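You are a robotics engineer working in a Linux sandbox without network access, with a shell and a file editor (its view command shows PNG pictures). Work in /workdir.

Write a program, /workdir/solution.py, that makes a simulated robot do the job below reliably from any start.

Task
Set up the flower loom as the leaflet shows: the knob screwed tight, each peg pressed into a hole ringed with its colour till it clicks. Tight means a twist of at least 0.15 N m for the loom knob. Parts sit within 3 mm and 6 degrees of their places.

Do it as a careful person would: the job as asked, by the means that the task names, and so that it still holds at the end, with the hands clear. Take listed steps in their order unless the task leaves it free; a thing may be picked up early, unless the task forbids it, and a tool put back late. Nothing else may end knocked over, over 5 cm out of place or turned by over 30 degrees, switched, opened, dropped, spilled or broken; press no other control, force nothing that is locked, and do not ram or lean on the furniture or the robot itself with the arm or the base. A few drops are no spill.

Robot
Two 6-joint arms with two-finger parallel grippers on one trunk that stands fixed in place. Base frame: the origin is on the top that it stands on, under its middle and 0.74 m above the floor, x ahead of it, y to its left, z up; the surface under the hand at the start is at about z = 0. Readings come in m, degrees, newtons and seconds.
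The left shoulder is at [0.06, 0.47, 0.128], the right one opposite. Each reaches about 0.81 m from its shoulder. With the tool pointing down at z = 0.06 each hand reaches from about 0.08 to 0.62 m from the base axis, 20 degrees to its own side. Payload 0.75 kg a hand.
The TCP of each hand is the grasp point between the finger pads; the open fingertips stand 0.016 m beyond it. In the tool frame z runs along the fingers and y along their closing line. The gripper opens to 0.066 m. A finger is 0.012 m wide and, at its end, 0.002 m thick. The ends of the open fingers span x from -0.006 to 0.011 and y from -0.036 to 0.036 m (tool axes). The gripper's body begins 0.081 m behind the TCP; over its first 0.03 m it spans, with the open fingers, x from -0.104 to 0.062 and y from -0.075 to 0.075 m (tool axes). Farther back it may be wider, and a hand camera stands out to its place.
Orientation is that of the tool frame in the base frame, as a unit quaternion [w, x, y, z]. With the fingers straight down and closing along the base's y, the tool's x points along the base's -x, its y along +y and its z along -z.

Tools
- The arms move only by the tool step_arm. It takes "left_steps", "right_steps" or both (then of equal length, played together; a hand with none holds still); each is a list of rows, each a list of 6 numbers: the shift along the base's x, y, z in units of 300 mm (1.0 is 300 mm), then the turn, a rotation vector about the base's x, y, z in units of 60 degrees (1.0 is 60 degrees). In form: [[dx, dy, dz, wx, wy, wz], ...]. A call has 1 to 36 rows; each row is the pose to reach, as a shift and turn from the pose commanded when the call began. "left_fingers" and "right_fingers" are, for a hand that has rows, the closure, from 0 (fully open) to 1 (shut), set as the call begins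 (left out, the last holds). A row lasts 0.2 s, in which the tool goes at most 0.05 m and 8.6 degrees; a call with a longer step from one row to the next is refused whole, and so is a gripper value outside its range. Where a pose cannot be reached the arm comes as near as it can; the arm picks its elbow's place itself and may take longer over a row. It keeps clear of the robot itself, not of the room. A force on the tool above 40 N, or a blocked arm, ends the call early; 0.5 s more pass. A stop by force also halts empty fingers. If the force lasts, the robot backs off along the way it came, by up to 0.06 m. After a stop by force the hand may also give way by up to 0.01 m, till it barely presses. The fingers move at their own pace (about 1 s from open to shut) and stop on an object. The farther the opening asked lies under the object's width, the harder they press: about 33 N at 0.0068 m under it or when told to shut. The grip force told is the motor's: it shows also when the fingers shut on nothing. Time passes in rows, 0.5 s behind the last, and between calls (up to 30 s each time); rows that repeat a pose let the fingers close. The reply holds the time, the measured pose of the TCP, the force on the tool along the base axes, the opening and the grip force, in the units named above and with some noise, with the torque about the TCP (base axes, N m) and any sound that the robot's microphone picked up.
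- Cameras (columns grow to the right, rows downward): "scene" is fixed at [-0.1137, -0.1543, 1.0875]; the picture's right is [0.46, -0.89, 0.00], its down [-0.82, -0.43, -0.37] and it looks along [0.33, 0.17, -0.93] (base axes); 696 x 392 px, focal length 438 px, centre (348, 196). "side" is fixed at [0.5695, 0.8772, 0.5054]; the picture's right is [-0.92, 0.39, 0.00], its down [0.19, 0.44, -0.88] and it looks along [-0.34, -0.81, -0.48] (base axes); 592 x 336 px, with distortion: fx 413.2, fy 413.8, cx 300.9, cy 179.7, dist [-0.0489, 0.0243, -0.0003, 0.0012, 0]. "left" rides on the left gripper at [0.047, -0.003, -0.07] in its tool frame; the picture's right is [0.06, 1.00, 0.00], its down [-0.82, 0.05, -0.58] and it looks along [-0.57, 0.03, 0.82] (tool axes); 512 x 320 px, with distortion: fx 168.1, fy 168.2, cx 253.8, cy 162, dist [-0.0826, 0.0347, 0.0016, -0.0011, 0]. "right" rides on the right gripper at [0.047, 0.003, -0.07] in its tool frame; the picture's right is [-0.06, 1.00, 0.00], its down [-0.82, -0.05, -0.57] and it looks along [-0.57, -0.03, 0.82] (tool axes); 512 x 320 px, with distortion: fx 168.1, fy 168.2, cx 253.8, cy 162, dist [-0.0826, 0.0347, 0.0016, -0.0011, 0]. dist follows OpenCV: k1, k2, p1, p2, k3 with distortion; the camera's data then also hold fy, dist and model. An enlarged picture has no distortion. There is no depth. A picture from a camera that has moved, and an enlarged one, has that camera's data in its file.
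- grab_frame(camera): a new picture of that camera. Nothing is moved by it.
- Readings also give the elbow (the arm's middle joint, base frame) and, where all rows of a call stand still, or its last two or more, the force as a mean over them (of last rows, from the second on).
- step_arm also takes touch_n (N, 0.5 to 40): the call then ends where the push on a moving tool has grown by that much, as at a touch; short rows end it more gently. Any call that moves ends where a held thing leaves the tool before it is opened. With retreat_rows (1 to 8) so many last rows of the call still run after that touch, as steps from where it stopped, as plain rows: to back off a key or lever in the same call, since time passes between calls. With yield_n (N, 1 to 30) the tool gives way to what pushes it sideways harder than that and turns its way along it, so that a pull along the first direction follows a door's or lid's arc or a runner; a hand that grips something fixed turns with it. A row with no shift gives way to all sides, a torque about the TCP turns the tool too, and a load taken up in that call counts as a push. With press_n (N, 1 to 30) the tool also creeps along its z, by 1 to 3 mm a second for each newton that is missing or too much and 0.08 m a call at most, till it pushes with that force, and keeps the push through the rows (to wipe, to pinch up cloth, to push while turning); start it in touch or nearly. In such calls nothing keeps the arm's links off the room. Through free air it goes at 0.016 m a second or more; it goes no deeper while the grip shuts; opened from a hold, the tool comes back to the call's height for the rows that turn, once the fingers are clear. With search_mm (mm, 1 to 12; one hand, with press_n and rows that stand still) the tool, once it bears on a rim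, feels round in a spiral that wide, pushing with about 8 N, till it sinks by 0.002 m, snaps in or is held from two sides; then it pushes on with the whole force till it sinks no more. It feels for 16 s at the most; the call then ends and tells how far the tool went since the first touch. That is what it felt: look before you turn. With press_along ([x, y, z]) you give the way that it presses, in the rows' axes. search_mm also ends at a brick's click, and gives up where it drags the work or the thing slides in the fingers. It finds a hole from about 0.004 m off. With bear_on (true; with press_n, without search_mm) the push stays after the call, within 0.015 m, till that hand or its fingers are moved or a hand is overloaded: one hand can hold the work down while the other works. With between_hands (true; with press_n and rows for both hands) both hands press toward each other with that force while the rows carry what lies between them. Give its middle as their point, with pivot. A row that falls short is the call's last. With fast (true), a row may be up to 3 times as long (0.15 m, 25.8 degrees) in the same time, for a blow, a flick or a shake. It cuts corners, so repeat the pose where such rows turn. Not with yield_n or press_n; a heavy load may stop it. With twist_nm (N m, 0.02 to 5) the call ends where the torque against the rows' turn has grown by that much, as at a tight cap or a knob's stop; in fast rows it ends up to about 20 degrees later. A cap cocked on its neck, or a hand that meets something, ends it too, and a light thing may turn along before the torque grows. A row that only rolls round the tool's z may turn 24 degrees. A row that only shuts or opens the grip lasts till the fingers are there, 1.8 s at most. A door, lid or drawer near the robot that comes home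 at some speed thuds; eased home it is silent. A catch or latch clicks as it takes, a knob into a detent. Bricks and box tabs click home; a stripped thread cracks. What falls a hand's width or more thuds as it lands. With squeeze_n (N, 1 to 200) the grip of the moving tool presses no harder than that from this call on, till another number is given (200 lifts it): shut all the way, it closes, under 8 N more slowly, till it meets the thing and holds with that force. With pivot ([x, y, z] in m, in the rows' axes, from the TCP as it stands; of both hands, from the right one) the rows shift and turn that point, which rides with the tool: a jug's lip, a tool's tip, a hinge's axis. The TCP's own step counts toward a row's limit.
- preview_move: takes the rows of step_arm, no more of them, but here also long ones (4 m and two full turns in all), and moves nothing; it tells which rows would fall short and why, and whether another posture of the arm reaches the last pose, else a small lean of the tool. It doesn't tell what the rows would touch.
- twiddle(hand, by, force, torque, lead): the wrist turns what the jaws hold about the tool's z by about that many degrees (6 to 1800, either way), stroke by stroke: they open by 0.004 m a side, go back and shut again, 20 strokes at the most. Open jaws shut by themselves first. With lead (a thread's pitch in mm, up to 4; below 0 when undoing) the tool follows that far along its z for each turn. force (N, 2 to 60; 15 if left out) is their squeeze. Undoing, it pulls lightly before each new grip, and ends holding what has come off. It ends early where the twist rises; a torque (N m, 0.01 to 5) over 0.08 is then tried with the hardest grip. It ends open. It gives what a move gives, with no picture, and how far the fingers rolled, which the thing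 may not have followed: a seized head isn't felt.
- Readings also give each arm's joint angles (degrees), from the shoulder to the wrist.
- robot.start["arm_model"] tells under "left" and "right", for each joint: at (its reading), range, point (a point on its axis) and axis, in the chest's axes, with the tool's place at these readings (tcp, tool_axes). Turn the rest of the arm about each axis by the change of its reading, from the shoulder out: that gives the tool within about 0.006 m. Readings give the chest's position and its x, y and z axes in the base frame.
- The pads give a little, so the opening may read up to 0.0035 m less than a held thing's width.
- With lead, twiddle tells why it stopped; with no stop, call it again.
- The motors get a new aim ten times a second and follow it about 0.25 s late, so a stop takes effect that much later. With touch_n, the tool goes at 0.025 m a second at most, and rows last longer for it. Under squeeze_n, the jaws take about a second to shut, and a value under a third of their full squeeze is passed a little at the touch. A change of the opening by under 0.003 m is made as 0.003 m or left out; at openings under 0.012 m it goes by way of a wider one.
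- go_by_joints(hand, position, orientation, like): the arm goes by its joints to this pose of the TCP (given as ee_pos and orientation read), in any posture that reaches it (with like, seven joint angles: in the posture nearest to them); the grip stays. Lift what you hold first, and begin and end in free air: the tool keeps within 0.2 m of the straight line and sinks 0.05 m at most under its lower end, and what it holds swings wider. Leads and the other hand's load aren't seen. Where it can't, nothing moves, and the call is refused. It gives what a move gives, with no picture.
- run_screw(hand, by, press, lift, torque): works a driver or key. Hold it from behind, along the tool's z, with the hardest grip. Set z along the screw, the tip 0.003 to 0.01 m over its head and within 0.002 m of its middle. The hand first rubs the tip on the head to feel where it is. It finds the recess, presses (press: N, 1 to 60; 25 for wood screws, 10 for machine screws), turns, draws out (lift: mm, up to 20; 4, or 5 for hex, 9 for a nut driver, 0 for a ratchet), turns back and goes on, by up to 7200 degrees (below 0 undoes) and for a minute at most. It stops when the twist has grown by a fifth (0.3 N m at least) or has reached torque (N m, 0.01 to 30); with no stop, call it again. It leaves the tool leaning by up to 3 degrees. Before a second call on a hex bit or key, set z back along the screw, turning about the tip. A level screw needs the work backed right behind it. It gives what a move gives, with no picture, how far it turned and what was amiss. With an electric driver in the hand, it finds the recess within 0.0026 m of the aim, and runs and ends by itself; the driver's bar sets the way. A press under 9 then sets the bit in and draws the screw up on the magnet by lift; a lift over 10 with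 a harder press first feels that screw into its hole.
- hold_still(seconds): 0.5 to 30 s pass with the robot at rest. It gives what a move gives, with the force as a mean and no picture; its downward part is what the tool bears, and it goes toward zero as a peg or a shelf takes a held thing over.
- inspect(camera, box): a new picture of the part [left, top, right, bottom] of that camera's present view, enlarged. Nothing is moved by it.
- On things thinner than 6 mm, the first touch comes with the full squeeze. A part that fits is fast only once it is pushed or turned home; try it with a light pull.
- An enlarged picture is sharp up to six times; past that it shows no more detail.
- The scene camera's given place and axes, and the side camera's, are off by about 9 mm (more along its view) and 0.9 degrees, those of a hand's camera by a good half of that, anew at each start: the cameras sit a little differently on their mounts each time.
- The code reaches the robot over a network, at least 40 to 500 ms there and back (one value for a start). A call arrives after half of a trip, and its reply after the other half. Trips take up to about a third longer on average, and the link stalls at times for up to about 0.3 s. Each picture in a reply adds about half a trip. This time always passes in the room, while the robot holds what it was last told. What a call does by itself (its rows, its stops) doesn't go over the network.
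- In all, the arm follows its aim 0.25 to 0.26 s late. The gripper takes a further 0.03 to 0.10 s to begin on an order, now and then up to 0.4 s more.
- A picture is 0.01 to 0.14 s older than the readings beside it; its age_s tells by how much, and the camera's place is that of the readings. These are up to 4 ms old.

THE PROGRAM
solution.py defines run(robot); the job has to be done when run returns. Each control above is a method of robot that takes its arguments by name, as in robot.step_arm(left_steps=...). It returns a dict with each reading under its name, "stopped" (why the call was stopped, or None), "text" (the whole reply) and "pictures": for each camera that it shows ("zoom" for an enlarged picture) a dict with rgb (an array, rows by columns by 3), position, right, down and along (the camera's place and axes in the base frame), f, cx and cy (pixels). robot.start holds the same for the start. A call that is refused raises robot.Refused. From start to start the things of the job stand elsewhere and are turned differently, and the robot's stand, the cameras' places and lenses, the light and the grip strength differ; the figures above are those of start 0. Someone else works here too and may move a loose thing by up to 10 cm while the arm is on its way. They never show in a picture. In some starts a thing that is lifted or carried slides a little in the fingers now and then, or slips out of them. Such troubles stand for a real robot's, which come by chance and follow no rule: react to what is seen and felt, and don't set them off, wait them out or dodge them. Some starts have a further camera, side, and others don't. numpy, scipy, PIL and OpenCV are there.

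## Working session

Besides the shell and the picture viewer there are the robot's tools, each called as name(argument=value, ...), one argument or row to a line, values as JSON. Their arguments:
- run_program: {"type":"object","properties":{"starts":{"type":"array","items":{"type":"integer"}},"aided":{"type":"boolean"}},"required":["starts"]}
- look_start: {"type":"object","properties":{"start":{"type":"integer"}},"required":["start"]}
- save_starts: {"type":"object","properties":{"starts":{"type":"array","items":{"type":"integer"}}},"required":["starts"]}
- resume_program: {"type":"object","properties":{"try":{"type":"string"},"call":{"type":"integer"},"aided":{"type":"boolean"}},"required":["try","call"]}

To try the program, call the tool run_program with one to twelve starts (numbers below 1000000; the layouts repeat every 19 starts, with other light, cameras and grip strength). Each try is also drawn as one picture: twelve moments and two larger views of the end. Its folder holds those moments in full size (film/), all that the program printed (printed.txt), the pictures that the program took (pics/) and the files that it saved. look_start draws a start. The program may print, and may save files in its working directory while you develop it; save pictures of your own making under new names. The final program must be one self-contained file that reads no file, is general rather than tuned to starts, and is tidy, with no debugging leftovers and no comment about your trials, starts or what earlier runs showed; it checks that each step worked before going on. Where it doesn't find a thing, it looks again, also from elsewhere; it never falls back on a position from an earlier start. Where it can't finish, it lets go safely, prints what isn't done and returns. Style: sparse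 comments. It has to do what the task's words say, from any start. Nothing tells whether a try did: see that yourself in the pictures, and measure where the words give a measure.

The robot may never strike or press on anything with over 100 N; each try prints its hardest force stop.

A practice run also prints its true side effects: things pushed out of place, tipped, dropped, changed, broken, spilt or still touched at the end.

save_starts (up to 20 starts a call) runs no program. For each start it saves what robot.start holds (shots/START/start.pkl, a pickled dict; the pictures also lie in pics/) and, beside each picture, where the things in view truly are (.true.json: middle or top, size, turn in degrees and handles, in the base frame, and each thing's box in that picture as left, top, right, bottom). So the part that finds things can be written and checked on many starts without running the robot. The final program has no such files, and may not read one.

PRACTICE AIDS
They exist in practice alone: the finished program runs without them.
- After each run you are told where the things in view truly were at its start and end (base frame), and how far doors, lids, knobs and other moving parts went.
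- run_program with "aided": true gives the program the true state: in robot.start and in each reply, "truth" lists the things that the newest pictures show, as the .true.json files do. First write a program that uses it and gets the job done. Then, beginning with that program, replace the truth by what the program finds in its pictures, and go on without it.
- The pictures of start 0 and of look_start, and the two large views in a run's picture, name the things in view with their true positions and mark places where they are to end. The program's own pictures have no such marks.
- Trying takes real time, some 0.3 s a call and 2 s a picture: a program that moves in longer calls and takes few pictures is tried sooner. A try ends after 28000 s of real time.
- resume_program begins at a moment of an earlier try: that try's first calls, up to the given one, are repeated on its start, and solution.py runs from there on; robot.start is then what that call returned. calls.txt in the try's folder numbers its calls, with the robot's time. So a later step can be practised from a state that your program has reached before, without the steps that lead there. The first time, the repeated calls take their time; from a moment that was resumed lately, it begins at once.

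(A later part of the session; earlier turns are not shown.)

```bash
cd /workdir; cat src/d_arm.py src/e_room.py
```

```text
# ---------------------------------------------------------------- arms

JOINTS = [0, 1, 3, 4, 5, 6]
OPEN = 66 * MM
TIP = np.array([3, 0, 15]) * MM
PADS = TIP - UP * 7.5 * MM
AHEAD = 10 * DEG


def hand_balls():
    """The shut hand as balls in the tool frame: place, radius and the side of the finger that each rides on."""
    balls = []
    for side, z in itertools.product((1, -1), np.r_[15:-9:-2, -13:-62:-7]):
        r = 0 if z > -10 else 5
        low, high = np.interp(-z, [-15, 0, 20, 60], [-2.5, -7.5, -15, -28]), np.interp(-z, [-15, 0, 20, 60], [8.5, 11.5, 16.5, 28])
        inner, outer = .14 * (15 - z), 1.7 + .47 * (15 - z)
        for x in np.linspace(low + r, high - r, int((high - low) / (3 + r)) + 1):
            balls += [(x, side * y, z, r, side) for y in (inner + r, outer - r)]
    balls += [(x, y, -88, 20, 0) for x in (-12, 12) for y in range(-60, 61, 20)]
    balls += [(x, 0, z, 20, 0) for x in (28, 44) for z in (-88, -100)]
    balls += [(x, y, z, 20, 0) for x in (-40, -60, -80, -100) for y in (-6, 6) for z in (-106, -128)]
    balls += [(0, 0, z, 35, 0) for z in range(-125, -230, -25)]
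    return np.array(balls) * [MM, MM, MM, MM, 1]


HAND = hand_balls()
HAND_BODY = np.r_[np.flatnonzero(HAND[:, 2] < -20 * MM), len(HAND) + np.arange(11)]


def hand_at(T, opening):
    places = HAND[:, :3] + np.outer(HAND[:, 4], [0, opening / 2, 0])
    return np.c_[apply(T, places), HAND[:, 3]]


class Arm:
    """Poses and `q` are calibrated ones; `aim` is the command, in the motors' own angles."""

    STIFFNESS = np.array([43, 265, 227, 10.4, 37, 10.4])

    def __init__(self, robot, name):
        self.robot, self.name = robot, name
        start, model = robot.start, robot.start['arm_model'][name]
        chest = np.array(start['chest position'])
        self.zero = np.radians(model['at'])[JOINTS]
        self.limits = np.radians(model['range'])[JOINTS]
        self.points = np.array(model['point'])[JOINTS] + chest
        self.axes = np.array([unit(model['axis'][j]) for j in JOINTS])
        x, _, z = model['tool_axes']
        self.home = pose(axes(x, z), model['tcp'] + chest)
        self.shoulder = self.points[1]
        self.side = np.sign(self.shoulder[1])
        self.lens = start['pictures'][name]
        self.given_mount = inv(self.home) @ camera_pose(self.lens)
        self.mount = self.given_mount.copy()
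        self.offset = np.zeros(6)
        self.aim = self.zero.copy()
        self.slack = np.zeros(6)
        self.bias = np.zeros(6)
        self.held, self.grip = None, np.eye(4)
        self.tint = (0, 0)
        self.heard, self.gripping = '', False
        self.adrift, self.parked = True, False
        self.read(start)

    def chain(self, q):
        T, points, spin = np.eye(4), [], []
        for p, a, angle in zip(self.points, self.axes, q - self.zero):
            points.append(T[:3, :3] @ p + T[:3, 3])
            spin.append(T[:3, :3] @ a)
            R = rot(a * angle)
            T = T @ pose(R, p - R @ p)
        return T @ self.home, np.array(points), np.array(spin)

    def fk(self, q):
        return self.chain(q)[0]

    def jacobian(self, q):
        T, points, spin = self.chain(q)
        return T, np.vstack([np.cross(spin, T[:3, 3] - points).T, spin.T])

    def ik(self, T, margin=6 * DEG):
        """The posture with the elbow up and the wrist bent down, or None."""
        upper, fore = self.points[2] - self.shoulder, self.points[4] - self.points[2]
        a, b = dist(upper, 0), dist(fore, 0)
        wrist = T[:3, 3] - dist(self.home[:3, 3], self.points[4]) * T[:3, 2] - self.shoulder
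        span = dist(wrist, 0)
        if not .1 < span < (a + b) * (1 - margin / 15):
            return None
        rise = np.arcsin(wrist[2] / span)
        high = rise + np.arccos((a * a + span * span - b * b) / (2 * a * span))
        low = rise - np.arccos((b * b + span * span - a * a) / (2 * b * span))
        bearing = np.arctan2(wrist[1], wrist[0])
        lift = np.arctan2(upper[2], upper[:2] @ unit(fore[:2])) - high
        forearm = rot(UP * bearing) @ rot([0, -low, 0])
        z, x = T[:3, 2] @ forearm, T[:3, 0] @ forearm
        roll, bend = np.arctan2(-z[1], -z[2]), np.arccos(np.clip(z[0], -1, 1))
        x = x @ rot([-roll, 0, 0]) @ rot([0, bend, 0])
        q = np.array([bearing * self.axes[0, 2], self.zero[1] + lift, self.zero[2] + np.arcsin(fore[2] / b) - low - lift,
                      roll * self.axes[3] @ -unit(fore), bend, np.arctan2(x[1], -x[2]) * self.axes[5] @ self.home[:3, 2]])
        inside = (q > self.limits[:, 0] + margin) & (q < self.limits[:, 1] - margin)
        return q if inside.all() and bend > 3 * margin and abs(roll) < 130 * DEG else None

    def polished(self, q, T):
        F, J = self.jacobian(q)
        return q + np.linalg.solve(J, difference(T, F))

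    def balls(self, q, opening=None):
        T, joints, _ = self.chain(q)
        links = np.vstack([np.linspace(joints[1], joints[2], 7), np.linspace(joints[2], joints[4], 7)])[3:]
        load = self.held.balls(T @ self.grip) if self.held else np.zeros((0, 4))
        return np.vstack([hand_at(T, self.width if opening is None else opening), np.c_[links, np.where(dist(links, joints[2]) < .02, 55, 35) * MM], load])

    def refined(self, q, T):
        """Joint readings sharpened by a pose reading."""
        F, J = self.jacobian(q)
        weight = 1 / np.r_[[.12 * MM] * 3, [.06 * DEG] * 3]
        A = np.vstack([J * weight[:, None], np.eye(6) / (.06 * DEG)])
        return q + np.linalg.lstsq(A, np.r_[difference(T, F) * weight, np.zeros(6)], rcond=None)[0]

    def read(self, reply):
        get = lambda key: reply[f'{self.name}_{key}']
        T = pose(quaternion_matrix(get('orientation')), get('ee_pos'))
        self.motors = self.refined(np.radians(get('joint angles'))[JOINTS], T)
        self.width, self.force = get('gripper_width'), np.array(get('ft_force'))
        self.twist = -T[:3, 2] @ get('ft_torque')
        self.reply = self.listen(reply)

    def listen(self, reply):
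        self.heard += ' '.join(line for line in reply.get('text', '').splitlines() if line.startswith('heard'))
        return reply

    @property
    def clicked(self):
        return self.heard.rfind('snap') > self.heard.rfind('pop')

    @property
    def q(self):
        return self.motors + self.offset

    @property
    def T(self):
        return self.fk(self.q)

    def stretch(self, q):
        return dist(self.chain(q)[1][4, :2], self.shoulder[:2])

    def sag(self, q):
        """Where the joints rest, beside their command, but for friction."""
        return np.array([0, 2.2 * self.stretch(q), .5, 0, 0, 0]) * DEG + self.bias

    def friction(self, q):
        return np.array([.11, .25 + self.stretch(q), .35, .15, .15, .15]) * DEG

    @property
    def goal(self):
        """The posture in which the present command should leave a free arm."""
        return self.aim + self.sag(self.aim) - self.slack + self.offset

    def anchor(self):
        """Rows are relative to the last command; this makes that command a known one."""
        self.bias = np.zeros(6)
        self.aim = self.motors - self.sag(self.motors)
        T = self.fk(self.aim)
        self.read(self.robot.go_by_joints(hand=self.name, position=T[:3, 3].tolist(), orientation=quaternion(T).tolist()))
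        self.slack = np.clip(self.aim + self.sag(self.aim) - self.motors, -self.friction(self.aim), self.friction(self.aim))
        self.adrift = False

    def lose_track(self):
        """After a stop the command is the pose at which the arm was then."""
        self.bias, self.slack, self.adrift = np.zeros(6), np.zeros(6), True
        self.aim = self.motors - self.sag(self.motors) * (.5 if self.reply['stopped'] else 1)

    def play(self, aims, opening=None, **options):
        if opening is not None:
            options[f'{self.name}_fingers'], self.gripping = float(np.clip(1 - opening / OPEN, 0, 1)), opening == 0
        for k in range(0, len(aims), 36):
            part, before = aims[k:k + 36], self.fk(self.aim)
            rows = [(difference(self.fk(q), before) / np.repeat([.3, 60 * DEG], 3)).tolist() for q in part]
            self.read(self.robot.step_arm(**{f'{self.name}_steps': rows}, **options))
            if self.reply['stopped'] or 'out of reach' in self.reply['text']:
                self.lose_track()
                raise Stopped(f'the {self.name} arm was stopped: {self.reply["stopped"] or "out of reach"}')
            band = self.friction(part[-1])
            for aim in part:
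                self.aim, self.slack = aim, np.clip(self.slack + aim - self.aim, -band, band)
        return self.reply

    def follow(self, postures, speed=.2, rest=2, **options):
        """Runs through postures with a soft start and end, leading each joint by its friction."""
        path = np.array([self.goal, *postures])
        fine = np.concatenate([np.linspace(a, b, 6, endpoint=False) for a, b in zip(path, path[1:])] + [path[-1:]])
        poses = [self.fk(q) for q in fine]
        steps = np.array([difference(b, a) for a, b in zip(poses, poses[1:])])
        turn_rate = min(34, 10 + 150 * speed) * DEG
        seconds = np.maximum(dist(steps[:, :3], 0) / min(speed, .17), dist(steps[:, 3:], 0) / turn_rate)
        clock = np.r_[0, np.cumsum(np.maximum(seconds, np.abs(np.diff(fine, axis=0)).max(1) / (50 * DEG)) + 1e-9)]
        n = int(np.ceil(clock[-1] / .2))
        pace = np.ones(1) if n < 2 else np.r_[.5, np.ones(n - 1), .5]
        ticks = np.r_[0, np.cumsum(pace)] / pace.sum() * clock[-1]
        marks = np.array([np.interp(ticks, clock, column) for column in fine.T]).T - self.offset
        aims, slack = [self.aim], self.slack
        for before, q in zip(marks, marks[1:]):
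            band = self.friction(q)
            slack = np.clip(slack + (q - before) * band / (.12 * DEG), -band, band)
            aim = q - self.sag(q) + slack
            step = difference(self.fk(aim), self.fk(aims[-1]))
            aims += [(aims[-1] + aim) / 2] * int(dist(step[:3], 0) > .047 or dist(step[3:], 0) > 8 * DEG) + [aim]
        return self.play(aims[1:] + aims[-1:] * rest, **options)

    def straight(self, T, q=None):
        start = self.fk(self.goal if q is None else q)
        d = difference(T, start)
        n = int(max(dist(d[:3], 0) / .012, dist(d[3:], 0) / (8 * DEG))) + 1
        poses = [nudged(start, d * k / n) for k in range(1, n + 1)]
        postures = [self.ik(P, margin=DEG) for P in poses]
        if any(q is None for q in postures):
            return None
        return [self.polished(q, P) for q, P in zip(postures, poses)]

    def line(self, T, speed=.1, **options):
        postures = self.straight(T)
        if postures is None:
            raise Failed(f'the {self.name} hand cannot reach {np.round(T[:3, 3], 3)}')
        return self.follow(postures, speed, **options)

    def stiffness(self):
        """Along the tool's z, in N/m."""
        T, J = self.jacobian(self.q)
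        return T[:3, 2] @ np.linalg.solve(J[:3] / self.STIFFNESS @ J[:3].T, T[:3, 2])

    def creep(self, T):
        """A line along the tool's z that may meet something: the stiffer the arm is here, the slower."""
        with suppress(Stopped):
            self.line(T, np.clip(50 / self.stiffness(), .005, .025), touch_n=22)

    def miss(self, T, point=TIP):
        return apply(inv(T) @ self.T, point) - point

    def glide(self, T, speed=.04, **options):
        """A slow line through free air; what the joints fall short by is made up for in the next moves."""
        self.line(T, speed, **options)
        self.bias = self.bias + .6 * (self.q - self.goal)

    def line_up(self, T, way, across, point=TIP):
        """Comes along `way` to T, and comes again while a point of the tool ends out of line."""
        for attempt in range(4):
            if attempt:
                self.line(shifted(T, -way * 10 * MM), .06, rest=1)
            self.glide(T)
            if dist(np.cross(apply(self.T, point) - apply(T, point), way), 0) < across * (1 + attempt / 5):
                return

    def lean(self, q, force, rest=2, rocking=0.):
        """Commands the posture q with so much more as makes the soft joints push with that force."""
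        F, J = self.jacobian(q)
        q = q + J.T @ np.r_[force, np.cross(F[:3, :3] @ TIP, force)] / self.STIFFNESS
        sways = [q + np.eye(6)[4] * rocking * way for way in (1, -1) if rocking]
        return self.follow(sways + [q], .015 if rocking else .03, rest)

    def press(self, T, force):
        """Pushes down to T, rocking a little so that nothing jams; True if something clicked."""
        with suppress(Stopped):
            self.lean(self.polished(self.ik(T, DEG), T), -force * UP, 3, .7 * DEG)
        note('  press', force, (self.T - T)[:3, 3] * 1e3, self.force, self.width * 1e3, self.heard)
        return self.clicked

    def relax(self, q, force):
        """Commands q with a slight push down instead of the lead on friction, towards which the joints would creep."""
        self.play([q - self.offset - self.sag(q) - self.jacobian(q)[1][2] * force / self.STIFFNESS] * 2)

    def roll(self, angle, step=8 * DEG, rest=2):
        """Turns the tool by its last joint, while the softest joints keep the middle of the pads in place."""
        n, turn = int(abs(angle) / step) + 1, np.eye(6)[5] * angle * np.sign(self.axes[5] @ self.home[:3, 2])
        T, J = self.jacobian(self.aim)
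        give = (J[:3] / self.STIFFNESS).T
        aims = [self.aim + turn * k / n for k in [*range(1, n + 1)] + [n] * rest]
        self.play([q + give @ np.linalg.solve(J[:3] @ give, apply(T - self.fk(q), PADS)) for q in aims])

    def fingers(self, opening, **options):
        rows = 2 + int(5 * abs(opening - self.width) / OPEN)
        return self.play([self.aim] * rows, opening, **options)

    def viewpoint(self, target, R, distance):
        """The pose with orientation R from which the target shows clear of the fingers."""
        return pose(R, target - R @ (np.array([-np.sin(AHEAD), 0, np.cos(AHEAD)]) * distance + self.mount[:3, 3]))

    def look(self, point=None, radius=None, box=None):
        """An enlarged picture of a ball of that radius, of a box, or the whole view."""
        size = np.array(self.lens['rgb'].shape[1::-1], float)
        middle, half = size / 2, size / 2
        if point is not None:
            c = apply(inv(self.T @ self.mount), point)
            depth = max(c[2], .02)
            n = c[:2] / depth
            k1, k2 = self.lens.get('dist', [0, 0])[:2]
            middle = n * (1 + k1 * (n @ n) + k2 * (n @ n) ** 2) * self.lens['f'] + [self.lens['cx'], self.lens['cy']]
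            half = size / size[1] * np.clip(radius / depth * self.lens['f'] * (1 + n @ n / 2), size[1] / 12, size[1] / 2)
            middle = np.clip(middle, half, size - half)
        box = np.r_[middle - half, middle + half] if box is None else np.tile(size, 2) * box
        picture = self.listen(self.robot.inspect(camera=self.name, box=np.round(box).astype(int).tolist()))['pictures']['zoom']
        self.motors = self.refined(self.motors, camera_pose(picture) @ inv(self.given_mount))
        view = View(picture, self.T @ self.mount, self, self.motors.copy())
        view.balance(self.tint)
        fingers = hand_at(self.T, self.width)[:, :3]
        for side in (1, -1):
            view.hidden |= view.hull(fingers[(HAND[:, 4] == side) & (HAND[:, 2] > -45 * MM)])
        grow = int(1.6 * MM * view.scale(self.T[:3, 3])) | 1
        view.hidden = cv2.dilate(view.hidden, np.ones((grow, grow)))
        return view

    def placed(self, view):
        view.T = self.fk(view.q + self.offset) @ self.mount
        return view


# ---------------------------------------------------------------- obstacles and paths

class Block:
    """A box, or with `bore` a tube along z, given by its middle and half sizes."""

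    def __init__(self, T, half, bore=None):
        self.back, self.half, self.bore = inv(T), np.array(half), bore
        self.middle, self.size = T[:3, 3], dist(half, 0)

    def gaps(self, points):
        d = np.abs(apply(self.back, points))
        if self.bore is None:
            d -= self.half
        else:
            out = np.hypot(d[:, 0], d[:, 1])
            d = np.c_[np.maximum(out - self.half[0], self.bore - out if self.bore else -1), d[:, 2] - self.half[1]]
        return dist(np.maximum(d, 0), 0) + np.minimum(d.max(1), 0)


def tube(T, radius, low, high, bore=0.):
    return Block(T @ flat(0, 0, (low + high) / 2, 0), (radius, (high - low) / 2), bore)


def box(T, low, high):
    return Block(T @ pose(p=np.add(low, high) / 2), np.subtract(high, low) / 2)


def base_blocks(T):
    dowels = [tube(T @ pose(p=p), 3 * MM, 0, 38 * MM) for p in polar(75 * MM, np.radians([22.5, 112.5, 202.5, 292.5]))]
    return [box(T, (-PLATE, -PLATE, 0), (PLATE, PLATE, PLATE_TOP)), tube(T, 11 * MM, 0, 40 * MM), tube(T, 4 * MM, 0, STUD_TOP)] + dowels


def tray_blocks(T):
    bars = [box(T, np.array([x - 11, -83, 0]) * MM, np.array([x + 11, 83, 18]) * MM) for x in (-22, 22)]
    return [box(T, np.array([-41, -105, -10]) * MM, np.array([249, 105, 6]) * MM)] + bars


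def clearances(balls, blocks):
    middle = balls[:, :3].mean(0)
    reach = (dist(balls[:, :3], middle) + balls[:, 3]).max() + .04
    return np.array([(b.gaps(balls[:, :3]) - balls[:, 3]).min() if dist(b.middle, middle) < reach + b.size else .04 for b in blocks])


def clearance(balls, blocks):
    return clearances(balls, blocks).min(initial=.04)


def thinned(balls):
    return balls[(balls[:, 3] > 5 * MM) | (np.arange(len(balls)) % 7 == 0)]


def between(a, b):
    return (cdist(a[:, :3], b[:, :3]) - a[:, 3:] - b[:, 3]).min()


def route(arm, q, blocks, other):
    """Postures that lead clear of everything from where the arm is to q, or None."""
    start, other = arm.goal, thinned(other.balls(other.q))

    def room(postures):
        balls = np.vstack([thinned(arm.balls(p)) for p in postures])
        return np.r_[clearances(balls, blocks), between(balls, other) - 5 * MM]

    ends = room([start, q])
    margins = np.minimum(.02, np.minimum(.8 * ends, ends) - MM)

    def free(a, b):
        n = int(np.abs(b - a)[:5].sum() / (3 * DEG) + abs(b - a)[5] / (8 * DEG)) + 2
        return all((room(part) >= margins).all() for part in np.array_split(np.linspace(a, b, n + 1)[1:], max(1, n // 6)))

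    def raised(p, height):
        T = arm.fk(p)
        out = T[:3, 3] - arm.shoulder
        inward = -unit(out * [1, 1, 0]) * np.clip(dist(out[:2], 0) - .42, 0, .1) * height / .1
        return arm.ik(shifted(T, UP * height + inward), margin=2 * DEG)

    def detours():
        for a, b in ((0, 0), (.05, 0), (0, .05), (.05, .05), (.11, .11)):
            yield [raised(start, a)] * (a > 0) + [raised(q, b)] * (b > 0)
        rng = np.random.default_rng(0)
        for k in range(250):
            middle = start + (q - start) * rng.uniform(.2, .8) + rng.normal(size=6) * [12, 12, 12, 10, 10, 25] * DEG * (1 + k / 100)
            middle = arm.ik(shifted(arm.fk(middle), UP * .05))
            yield [raised(start, .04)] * (k % 2) + [middle] + [raised(q, .04)] * (k // 2 % 2)

    for vias in detours():
        path = [start, *vias, q]
        if all(p is not None for p in vias) and all(map(free, path, path[1:])):
            return path[1:]
    return None
```

```bash
cd /workdir; cat src/h_job.py src/k_run.py
```

```text
# ---------------------------------------------------------------- what is where

# Places of the hand, with its turn and its lean, from which an arm sees its half of the table.
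SURVEYS = [[(.06, .21, -40, 0), (.22, .3, 15, 12), (.29, .23, -10, 0), (.39, .33, 10, 0), (.5, .27, -10, 0)],
           [(.02, .19, -70, 0), (.14, .1, -50, 0), (.24, .26, 30, 15), (.33, .46, 40, 10), (.33, .2, -30, 0),
            (.45, .45, 20, 0), (.43, .12, -30, 0), (.52, .3, 0, -10)]]


class Bench:
    """Keeps track of the things on the table, and moves the hands clear of them."""

    def __init__(self, robot):
        self.robot = robot
        self.arms = [Arm(robot, name) for name in ('left', 'right')]
        self.scene_camera = np.array(robot.start['pictures']['scene']['position'])
        self.chance = np.random.default_rng(0)
        self.base = self.leaflet = self.knob = None
        self.trays, self.wheels, self.pegs, self.decoys = [], {}, [], []
        self.mounted, self.seated, self.known_meetings = [], {}, {}
        self.strokes, self.setbacks, self.unsure = 0, 0, True
        self.calibrated = self.tight = self.checked = False

    def other(self, arm):
        return self.arms[arm is self.arms[0]]

    def by_reach(self, point):
        return sorted(self.arms, key=lambda arm: dist(point[:2], arm.shoulder[:2]))

    def things(self):
        things = [*self.wheels.values(), self.knob, *self.pegs, *self.seated.values()]
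        return [thing for thing in things if thing and all(thing is not arm.held for arm in self.arms)]

    def grounds(self):
        """The table and what stands firm on it."""
        blocks = [box(np.eye(4), (-1, -1, -.1), (1, 1, 0))] + [block for T in self.trays for block in tray_blocks(T)]
        return blocks + (base_blocks(self.base) if self.base is not None else [])

    def stands(self):
        """The robot's own fixed parts, with the berth that it gives them."""
        eye = self.scene_camera
        feet = [tube(flat(*arm.shoulder[:2], 0, 0), r, 0, top) for arm in self.arms for r, top in ((.113, .093), (.056, .157))]
        return feet + [tube(np.eye(4), .05, 0, .3), tube(pose(axes([1, 0, 0], eye)), .05, 0, dist(eye, 0))]

    def room(self):
        I = np.eye(4)
        x, low, high = self.leaflet or (.48, -.3, .3)
        blocks = [box(I, (.7, -1, 0), (1, 1, 1)), box(I, (-1, -1, 0), (1, -.63, 1)), box(I, (.5, -1, .52), (1, 1, 1)),
                  box(pose(rot([0, -55 * DEG, 0]), (x - 4 * MM, 0, 0)), (0, low - 4 * MM, -.2), (.4, high + 4 * MM, 0))]
        return blocks + [box(I, (-.2, -.6, 0), (.7, .6, .08))] * (self.base is None)

    def obstacles(self, but=None):
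        return self.room() + self.stands() + self.grounds() + [block for thing in self.things() if thing is not but for block in thing.blocks()]

    def fits(self, arm, T, margin, blocks):
        """The posture for a pose, if it is within reach and clear."""
        q = arm.ik(T)
        return q if q is not None and clearance(thinned(arm.balls(q)), blocks) > margin else None

    def move(self, arm, T, alone=False, **options):
        q, other = arm.ik(T, margin=2 * DEG), self.other(arm)
        if q is None:
            raise Failed(f'the {arm.name} hand cannot reach {np.round(T[:3, 3], 3)}')
        if arm.adrift:
            arm.anchor()
        if not (alone or other.held or other.parked) and between(thinned(arm.balls(q)), thinned(other.balls(other.q))) < .08:
            self.park(other)
        path = route(arm, arm.polished(q, T), self.obstacles(), other)
        if path is None:
            raise Failed(f'no way for the {arm.name} hand to {np.round(T[:3, 3], 3)}')
        arm.bias, arm.parked = arm.bias * 0, False
        arm.follow(path, **options)

    def park(self, arm):
        if not arm.parked:
            self.move(arm, pose(rot(UP * -20 * DEG * arm.side) @ DOWN, (.28, .36 * arm.side, .19)), alone=True)
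            arm.parked = True

    def view_from(self, arm, point, radius, bearing, tilt, distance, yaws=(0, 45, -45, 90, -90, 135, -135)):
        """A picture of a place, from a camera about that far towards that bearing; None if there is no room."""
        ray, blocks = -polar(np.sin(tilt), bearing, np.cos(tilt)), self.obstacles()
        facing = np.arctan2(*(point - arm.shoulder)[1::-1])
        options = []
        for yaw in yaws:
            R = axes(-polar(1, facing + yaw * DEG), ray) @ rot([0, AHEAD, 0])
            T = arm.viewpoint(point, R, distance)
            q = self.fits(arm, T, .02, blocks)
            if q is not None:
                options.append((np.abs(q - arm.q).max() + abs(yaw) / 100, T))
        if not options:
            return None
        self.move(arm, min(options, key=lambda option: option[0])[1], opening=OPEN, rest=3)
        return arm.look(point, radius)

    def views_round(self, arm, point, radius, count, tilt, distance):
        facing, views = np.arctan2(*(point - arm.shoulder)[1::-1]), []
        for k in range(count):
            for swing, slant in itertools.product((0, .5, -.5, 1, -1), (tilt, tilt * 1.5, tilt * 2.2)):
                view = self.view_from(arm, point, radius, facing + np.pi + (k - (count - 1) / 2) * 2 + swing * (1 if k else -1), slant, distance)
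                if view:
                    views.append(view)
                    break
        if len(views) < 2:
            raise Failed(f'the {arm.name} hand has no room to look at {np.round(point, 2)}')
        return views

    def survey(self, arm, places, tips=None, spread=0.):
        views, blocks = [], self.obstacles()
        for x, y, yaw, lean in places:
            R = rot([0, lean * DEG, 0]) @ rot(UP * yaw * DEG * arm.side) @ DOWN
            poses = (pose(R, (x, y * arm.side, .235) + self.chance.uniform(-1, 1, 3) * [1, 1, .3] * (spread + k * 3 * MM)) for k in range(20))
            for T in itertools.islice((T for T in poses if self.fits(arm, T, .015, blocks) is not None), 1):
                self.move(arm, T, opening=OPEN, rest=3)
                views += [arm.look(box=(left, 0, left + .45, .45)) for left in (.11, .44)]
                if tips is not None:
                    tips.append(arm.look(apply(arm.T, CORNER), 34 * MM))
        self.move(arm, pose(rot([-25 * DEG * arm.side, 0, 0]) @ rot(UP * -80 * DEG * arm.side) @ DOWN, (.3, .13 * arm.side, .25)), rest=3)
        views.append(arm.look(box=(.2, 0, .8, .6)))
        self.park(arm)
        return views

    def sight(self, arm, wheel):
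        """The wheel's rims from where the hand is, as a list of none or one sighting."""
        thing = self.wheels[wheel]
        for radius in (wheel.radius + .025, wheel.radius + .11):
            view = arm.look(thing.middle, radius)
            found = wheel.match(view, thing.middle[2], yaw_of(thing.T))
            if found:
                if dist(found[0][:3, 3], thing.middle) > .04:
                    thing.T = found[0]
                return [(wheel, view, *found[1:])]
        return []

    def orbit(self, arm, wheel, count):
        """Sightings of a wheel from well spread postures."""
        sightings, blocks = [], self.obstacles()
        for k, yaw in enumerate(np.linspace(-105, 105, count) * DEG):
            middle = self.wheels[wheel].middle
            facing = np.arctan2(*(middle - arm.shoulder)[1::-1])
            for swing, distance in itertools.product(np.array([0, 1, -1, 2, -2, 3]) * .9, (.28, .24) if k % 2 else (.21, .25)):
                T = arm.viewpoint(middle, rot(polar(24 * DEG, k * 2.4 + swing)) @ rot(UP * (facing + yaw)) @ DOWN, distance)
                if self.fits(arm, T, .025, blocks) is not None:
                    self.move(arm, T, rest=4)
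                    sightings += self.sight(arm, wheel)
                    break
        self.park(arm)
        return sightings

    def find_wheels(self, views):
        for wheel in (RING, DISC):
            if self.wheels.get(wheel) not in self.mounted:
                found = [match for match in (wheel.match(view, 20 * MM) for view in views) if match]
                if not found:
                    raise Lost(f'the {wheel.name} was not found')
                self.wheels[wheel] = Thing(wheel, max(found, key=lambda match: len(match[1]))[0])

    def prepare(self):
        """Looks the table over, and learns how the arms and their cameras differ from their readings."""
        for arm in self.arms:
            self.park(arm)
        views, self.tips = [], []
        for arm in self.arms:
            close = []
            own = self.survey(arm, SURVEYS[0], close)
            arm.tint, px = table_tint(own), fingertips(close)
            for view in own:
                view.balance(arm.tint)
            views += own
            self.tips += [(close[0], arm.width, px)] * (px is not None)
        for attempt in range(3):
            try:
                self.find_wheels(views)
                self.sightings = [s for wheel, thing in self.wheels.items() for s in self.orbit(self.by_reach(thing.middle)[0], wheel, 10)]
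                self.poses = {wheel: thing.T for wheel, thing in self.wheels.items()}
                misses = calibrate(self.arms, self.poses, self.sightings, self.tips)
                self.sightings = [s for s, miss in zip(self.sightings, misses) if miss < .6]
                if all(sum(view.arm is arm for _, view, _, _ in self.sightings) >= 8 for arm in self.arms):
                    return self.join_arms(views)
            except Failed:
                pass
            views = [view for arm in self.arms for view in self.survey(arm, SURVEYS[1 - attempt % 2])]
        raise Failed('the ring and the disc were not seen well enough')

    def join_arms(self, views):
        """Sets the offsets of the two first joints so that both arms see the base in one place."""
        own = [[arm.placed(view) for view in views if view.arm is arm] for arm in self.arms]
        base = find_base(views, [T for T in map(find_tray, own, (1, -1)) if T is not None])
        if base is None:
            raise Failed('the base was not found')
        seen = [fit_base(base, part, MM)[0] for part in own]
        swing = [np.r_[np.cross(arm.axes[0], T[:3, 3] - arm.shoulder)[:2], PLATE * arm.axes[0, 2]] for arm, T in zip(self.arms, seen)]
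        gap = difference(*seen)[[0, 1, 5]] * [1, 1, PLATE]
        turns = np.linalg.lstsq(np.r_[np.c_[-swing[0], swing[1]], .03 * np.eye(2)], np.r_[gap, 0, 0], rcond=None)[0]
        note('join', difference(*seen) / np.repeat([MM, DEG], 3), turns / DEG, (gap - np.c_[-swing[0], swing[1]] @ turns) * 1e3)
        for arm, turn in zip(self.arms, turns):
            arm.offset[0] += turn
        return [view.arm.placed(view) for view in views]

    def shift_loom(self, change):
        self.base = change @ self.base
        for thing in self.mounted + list(self.seated.values()):
            thing.T = change @ thing.T

    def place_base(self, base):
        """Takes a new pose of the base, whose sides look alike, with all that sits on it."""
        if self.base is None:
            self.base = base
        yaw = yaw_of(self.base) + wrap(yaw_of(base) - yaw_of(self.base), np.pi / 2)
        self.shift_loom(flat(*base[:3, 3], yaw) @ inv(self.base))

    def peg_shots(self, views, colour, others=()):
        """The views and their masks of that colour, without the leaflet, the rims, the pegs in place and any others."""
        shots = []
        for view in views:
            mask, alike = view.mask(colour), leaflet_cover(view, self.leaflet)
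            for wheel, thing in self.wheels.items():
                for hole in apply(thing.T, wheel.holes[wheel.tints == colour]):
                    if view.shows(hole, -60):
                        alike |= view.hull(hole + polar(RIM + 3 * MM, np.arange(12) * np.pi / 6))
            for peg in [*self.seated.values(), *others]:
                if peg.colour == colour and view.shows(peg.middle, -100):
                    alike |= grown(PEG.cover(view, peg.T), (MM if peg in others else 4 * MM) * view.scale(peg.middle))
            shots.append((view.without(alike & grown(mask, 3)), mask & ~alike))
        return shots

    def seek_knob(self, views):
        loose = [thing for thing in self.wheels.values() if thing not in self.mounted]
        skip = [np.bitwise_or.reduce([leaflet_cover(view, self.leaflet)] + [grown(thing.part.cover(view, thing.T), 5) for thing in loose])
                for view in views]
        levels = (np.abs(apply(inv(self.base), CHART))[..., :2].max(-1) < PLATE) * 38 * MM
        near = lambda place, radius: dist(CHART[..., :2], place[:2]) < radius
        doubts = sum(near(arm.shoulder, .12) for arm in self.arms) + near(np.zeros(2), .07) + (levels > 0) * (not self.mounted)
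        T = find_knob(views, skip, levels, doubts + sum(.2 * near(place, .02) for place in self.decoys))
        self.knob = None if T is None else Thing(KNOB, T)

    def take_stock(self, views):
        trays = [find_tray([view for view in views if view.arm is arm], arm.side) for arm in self.arms]
        self.trays = max([T for T in trays if T is not None], self.trays, key=len)
        self.leaflet = find_leaflet(views) or (.48, -.3, .3)
        base = find_base(views, self.trays)
        if base is not None and (self.base is None or dist(base[:3, 3], self.base[:3, 3]) < .15):
            self.place_base(base)
        if self.base is None:
            raise Lost('the base was not found')
        self.find_wheels(views)
        if self.knob not in self.mounted:
            self.seek_knob(views)
        self.pegs = [Thing(PEG, T, colour) for colour in COLOURS for T in find_pegs(self.peg_shots(views, colour), (.02, .02, MM, 1, .04))]


# ---------------------------------------------------------------- the job

class Job(Pegger):
    def missing(self):
        count = lambda colour: sum(peg.colour == colour for peg in [*self.pegs, *self.seated.values()])
        return self.knob is None or any(count(colour) < 4 for colour in COLOURS)

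    def look_round(self):
        """Takes stock of the table; looks from more places while something is missing."""
        before, spread = self.pegs, .025 * self.calibrated
        views = [] if self.calibrated else self.prepare()
        self.calibrated = True
        for places in SURVEYS:
            if not views or places is not SURVEYS[0]:
                views += [view for arm in self.arms for view in self.survey(arm, places, spread=spread)]
            try:
                self.take_stock(views)
                if self.mounted:
                    arm = self.by_reach(self.base[:3, 3])[0]
                    self.study_loom(arm)
                    if self.missing():
                        self.study_pegs(arm, self.base[:3, 3] + UP * WHEEL_TOP, .13)
            except Lost:
                if places is SURVEYS[-1]:
                    raise
                continue
            if not self.missing():
                break
        for peg in self.pegs:
            peg.inherit(before)
        note('stock', [sum(p.colour == c for p in self.pegs) for c in COLOURS], self.knob and self.knob.middle * 1e3)
        self.unsure = False

    def check_pegs(self):
        views = self.study_loom(self.by_reach(self.base[:3, 3])[0])
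        for hole in list(self.seated):
            self.check_peg(hole, views)
        self.checked = True

    def steps(self, presses=3):
        """What is still to do, in the leaflet's order; a peg that does not click is pressed so many times."""
        steps = [(f'put on the {wheel.name}', self.mount_wheel, wheel) for wheel in (RING, DISC) if self.wheels.get(wheel) not in self.mounted]
        steps += [('put on the knob', self.set_knob)] * (self.knob not in self.mounted)
        steps += [('screw the knob tight', self.tighten_knob)] * (not self.tight)
        for colour in COLOURS:
            own = [(hole, peg) for hole, peg in self.seated.items() if peg.colour == colour]
            steps += [(f'make {colour} peg {k + 1} click', self.press_home, hole)
                      for k, (hole, peg) in enumerate(own) if not peg.clicked and peg.presses < presses]
            steps += [(f'press in {colour} peg {k + 1}', self.fit_peg, colour) for k in range(len(own), 4)]
        return steps + [('check the pegs', self.check_pegs)] * (not self.checked)

    def put_back(self, arm):
        if arm.held.part is PEG:
            return self.lay_peg_down(arm)
        T = arm.held.T @ inv(arm.grip)
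        self.move(arm, shifted(T, UP * .05), speed=.1)
        arm.glide(shifted(T, UP * .015))
        arm.line(T, .03)
        self.release(arm, 44 * MM)

    def set_down_here(self, arm):
        """Lowers the hand till it meets something, and lets go."""
        T = arm.T
        while arm.T[2, 3] < T[2, 3] + 7 * MM and T[2, 3] > .02 and arm.straight(shifted(T, -UP * 8 * MM)):
            T = shifted(T, -UP * 8 * MM)
            arm.line(T, .04)
        self.release(arm, min(arm.width + 14 * MM, OPEN))

    def regrip(self, arm):
        arm.fingers(0)
        self.check_hold(arm)

    def withdraw(self, arm):
        if arm.gripping and not arm.held:
            arm.fingers(min(arm.width + 12 * MM, OPEN), squeeze_n=200)
        ways = [shifted(arm.T, UP * .04), backed(arm.T, .04)]
        for T in ways if arm.held else ways[::-1]:
            if not arm.parked and arm.straight(T):
                return arm.line(T, .06)

    def attempt(self, name, action, *what):
        try:
            action(*what)
            return True
        except Exception as trouble:
            print(f'Could not {name} this time: {trouble}.')
            explain(trouble)
            self.unsure |= isinstance(trouble, Lost)
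            return False

    def clear_hands(self):
        """Puts down what the hands hold, and takes them out of the way."""
        for action in (self.regrip, self.withdraw, self.put_back, self.set_down_here, self.park):
            for arm in sorted(self.arms, key=lambda arm: bool(arm.held)):
                if arm.held or action in (self.withdraw, self.park):
                    self.attempt(f'clear the {arm.name} hand', action, arm)

    def work(self):
        attempts = Counter()
        while self.steps():
            step = ('look round', self.look_round) if self.unsure else self.steps()[0]
            name = self.steps()[0][0]
            attempts[name] += 2 if self.unsure else 1
            if attempts[name] > 16:
                break
            note('STEP', step[0])
            self.setbacks = attempts[name] // 2
            if not self.attempt(*step):
                self.unsure |= attempts[name] % 5 == 0
                self.clear_hands()
            else: checkpoint(self, step[0])  #dev
        self.clear_hands()


def run(robot):
    job = Job(robot)
    job.work()
    undone = [name for name, *_ in job.steps(presses=np.inf)]
    print('Not done: ' + '; '.join(undone) + '.' if undone else 'The loom is set up.')
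```

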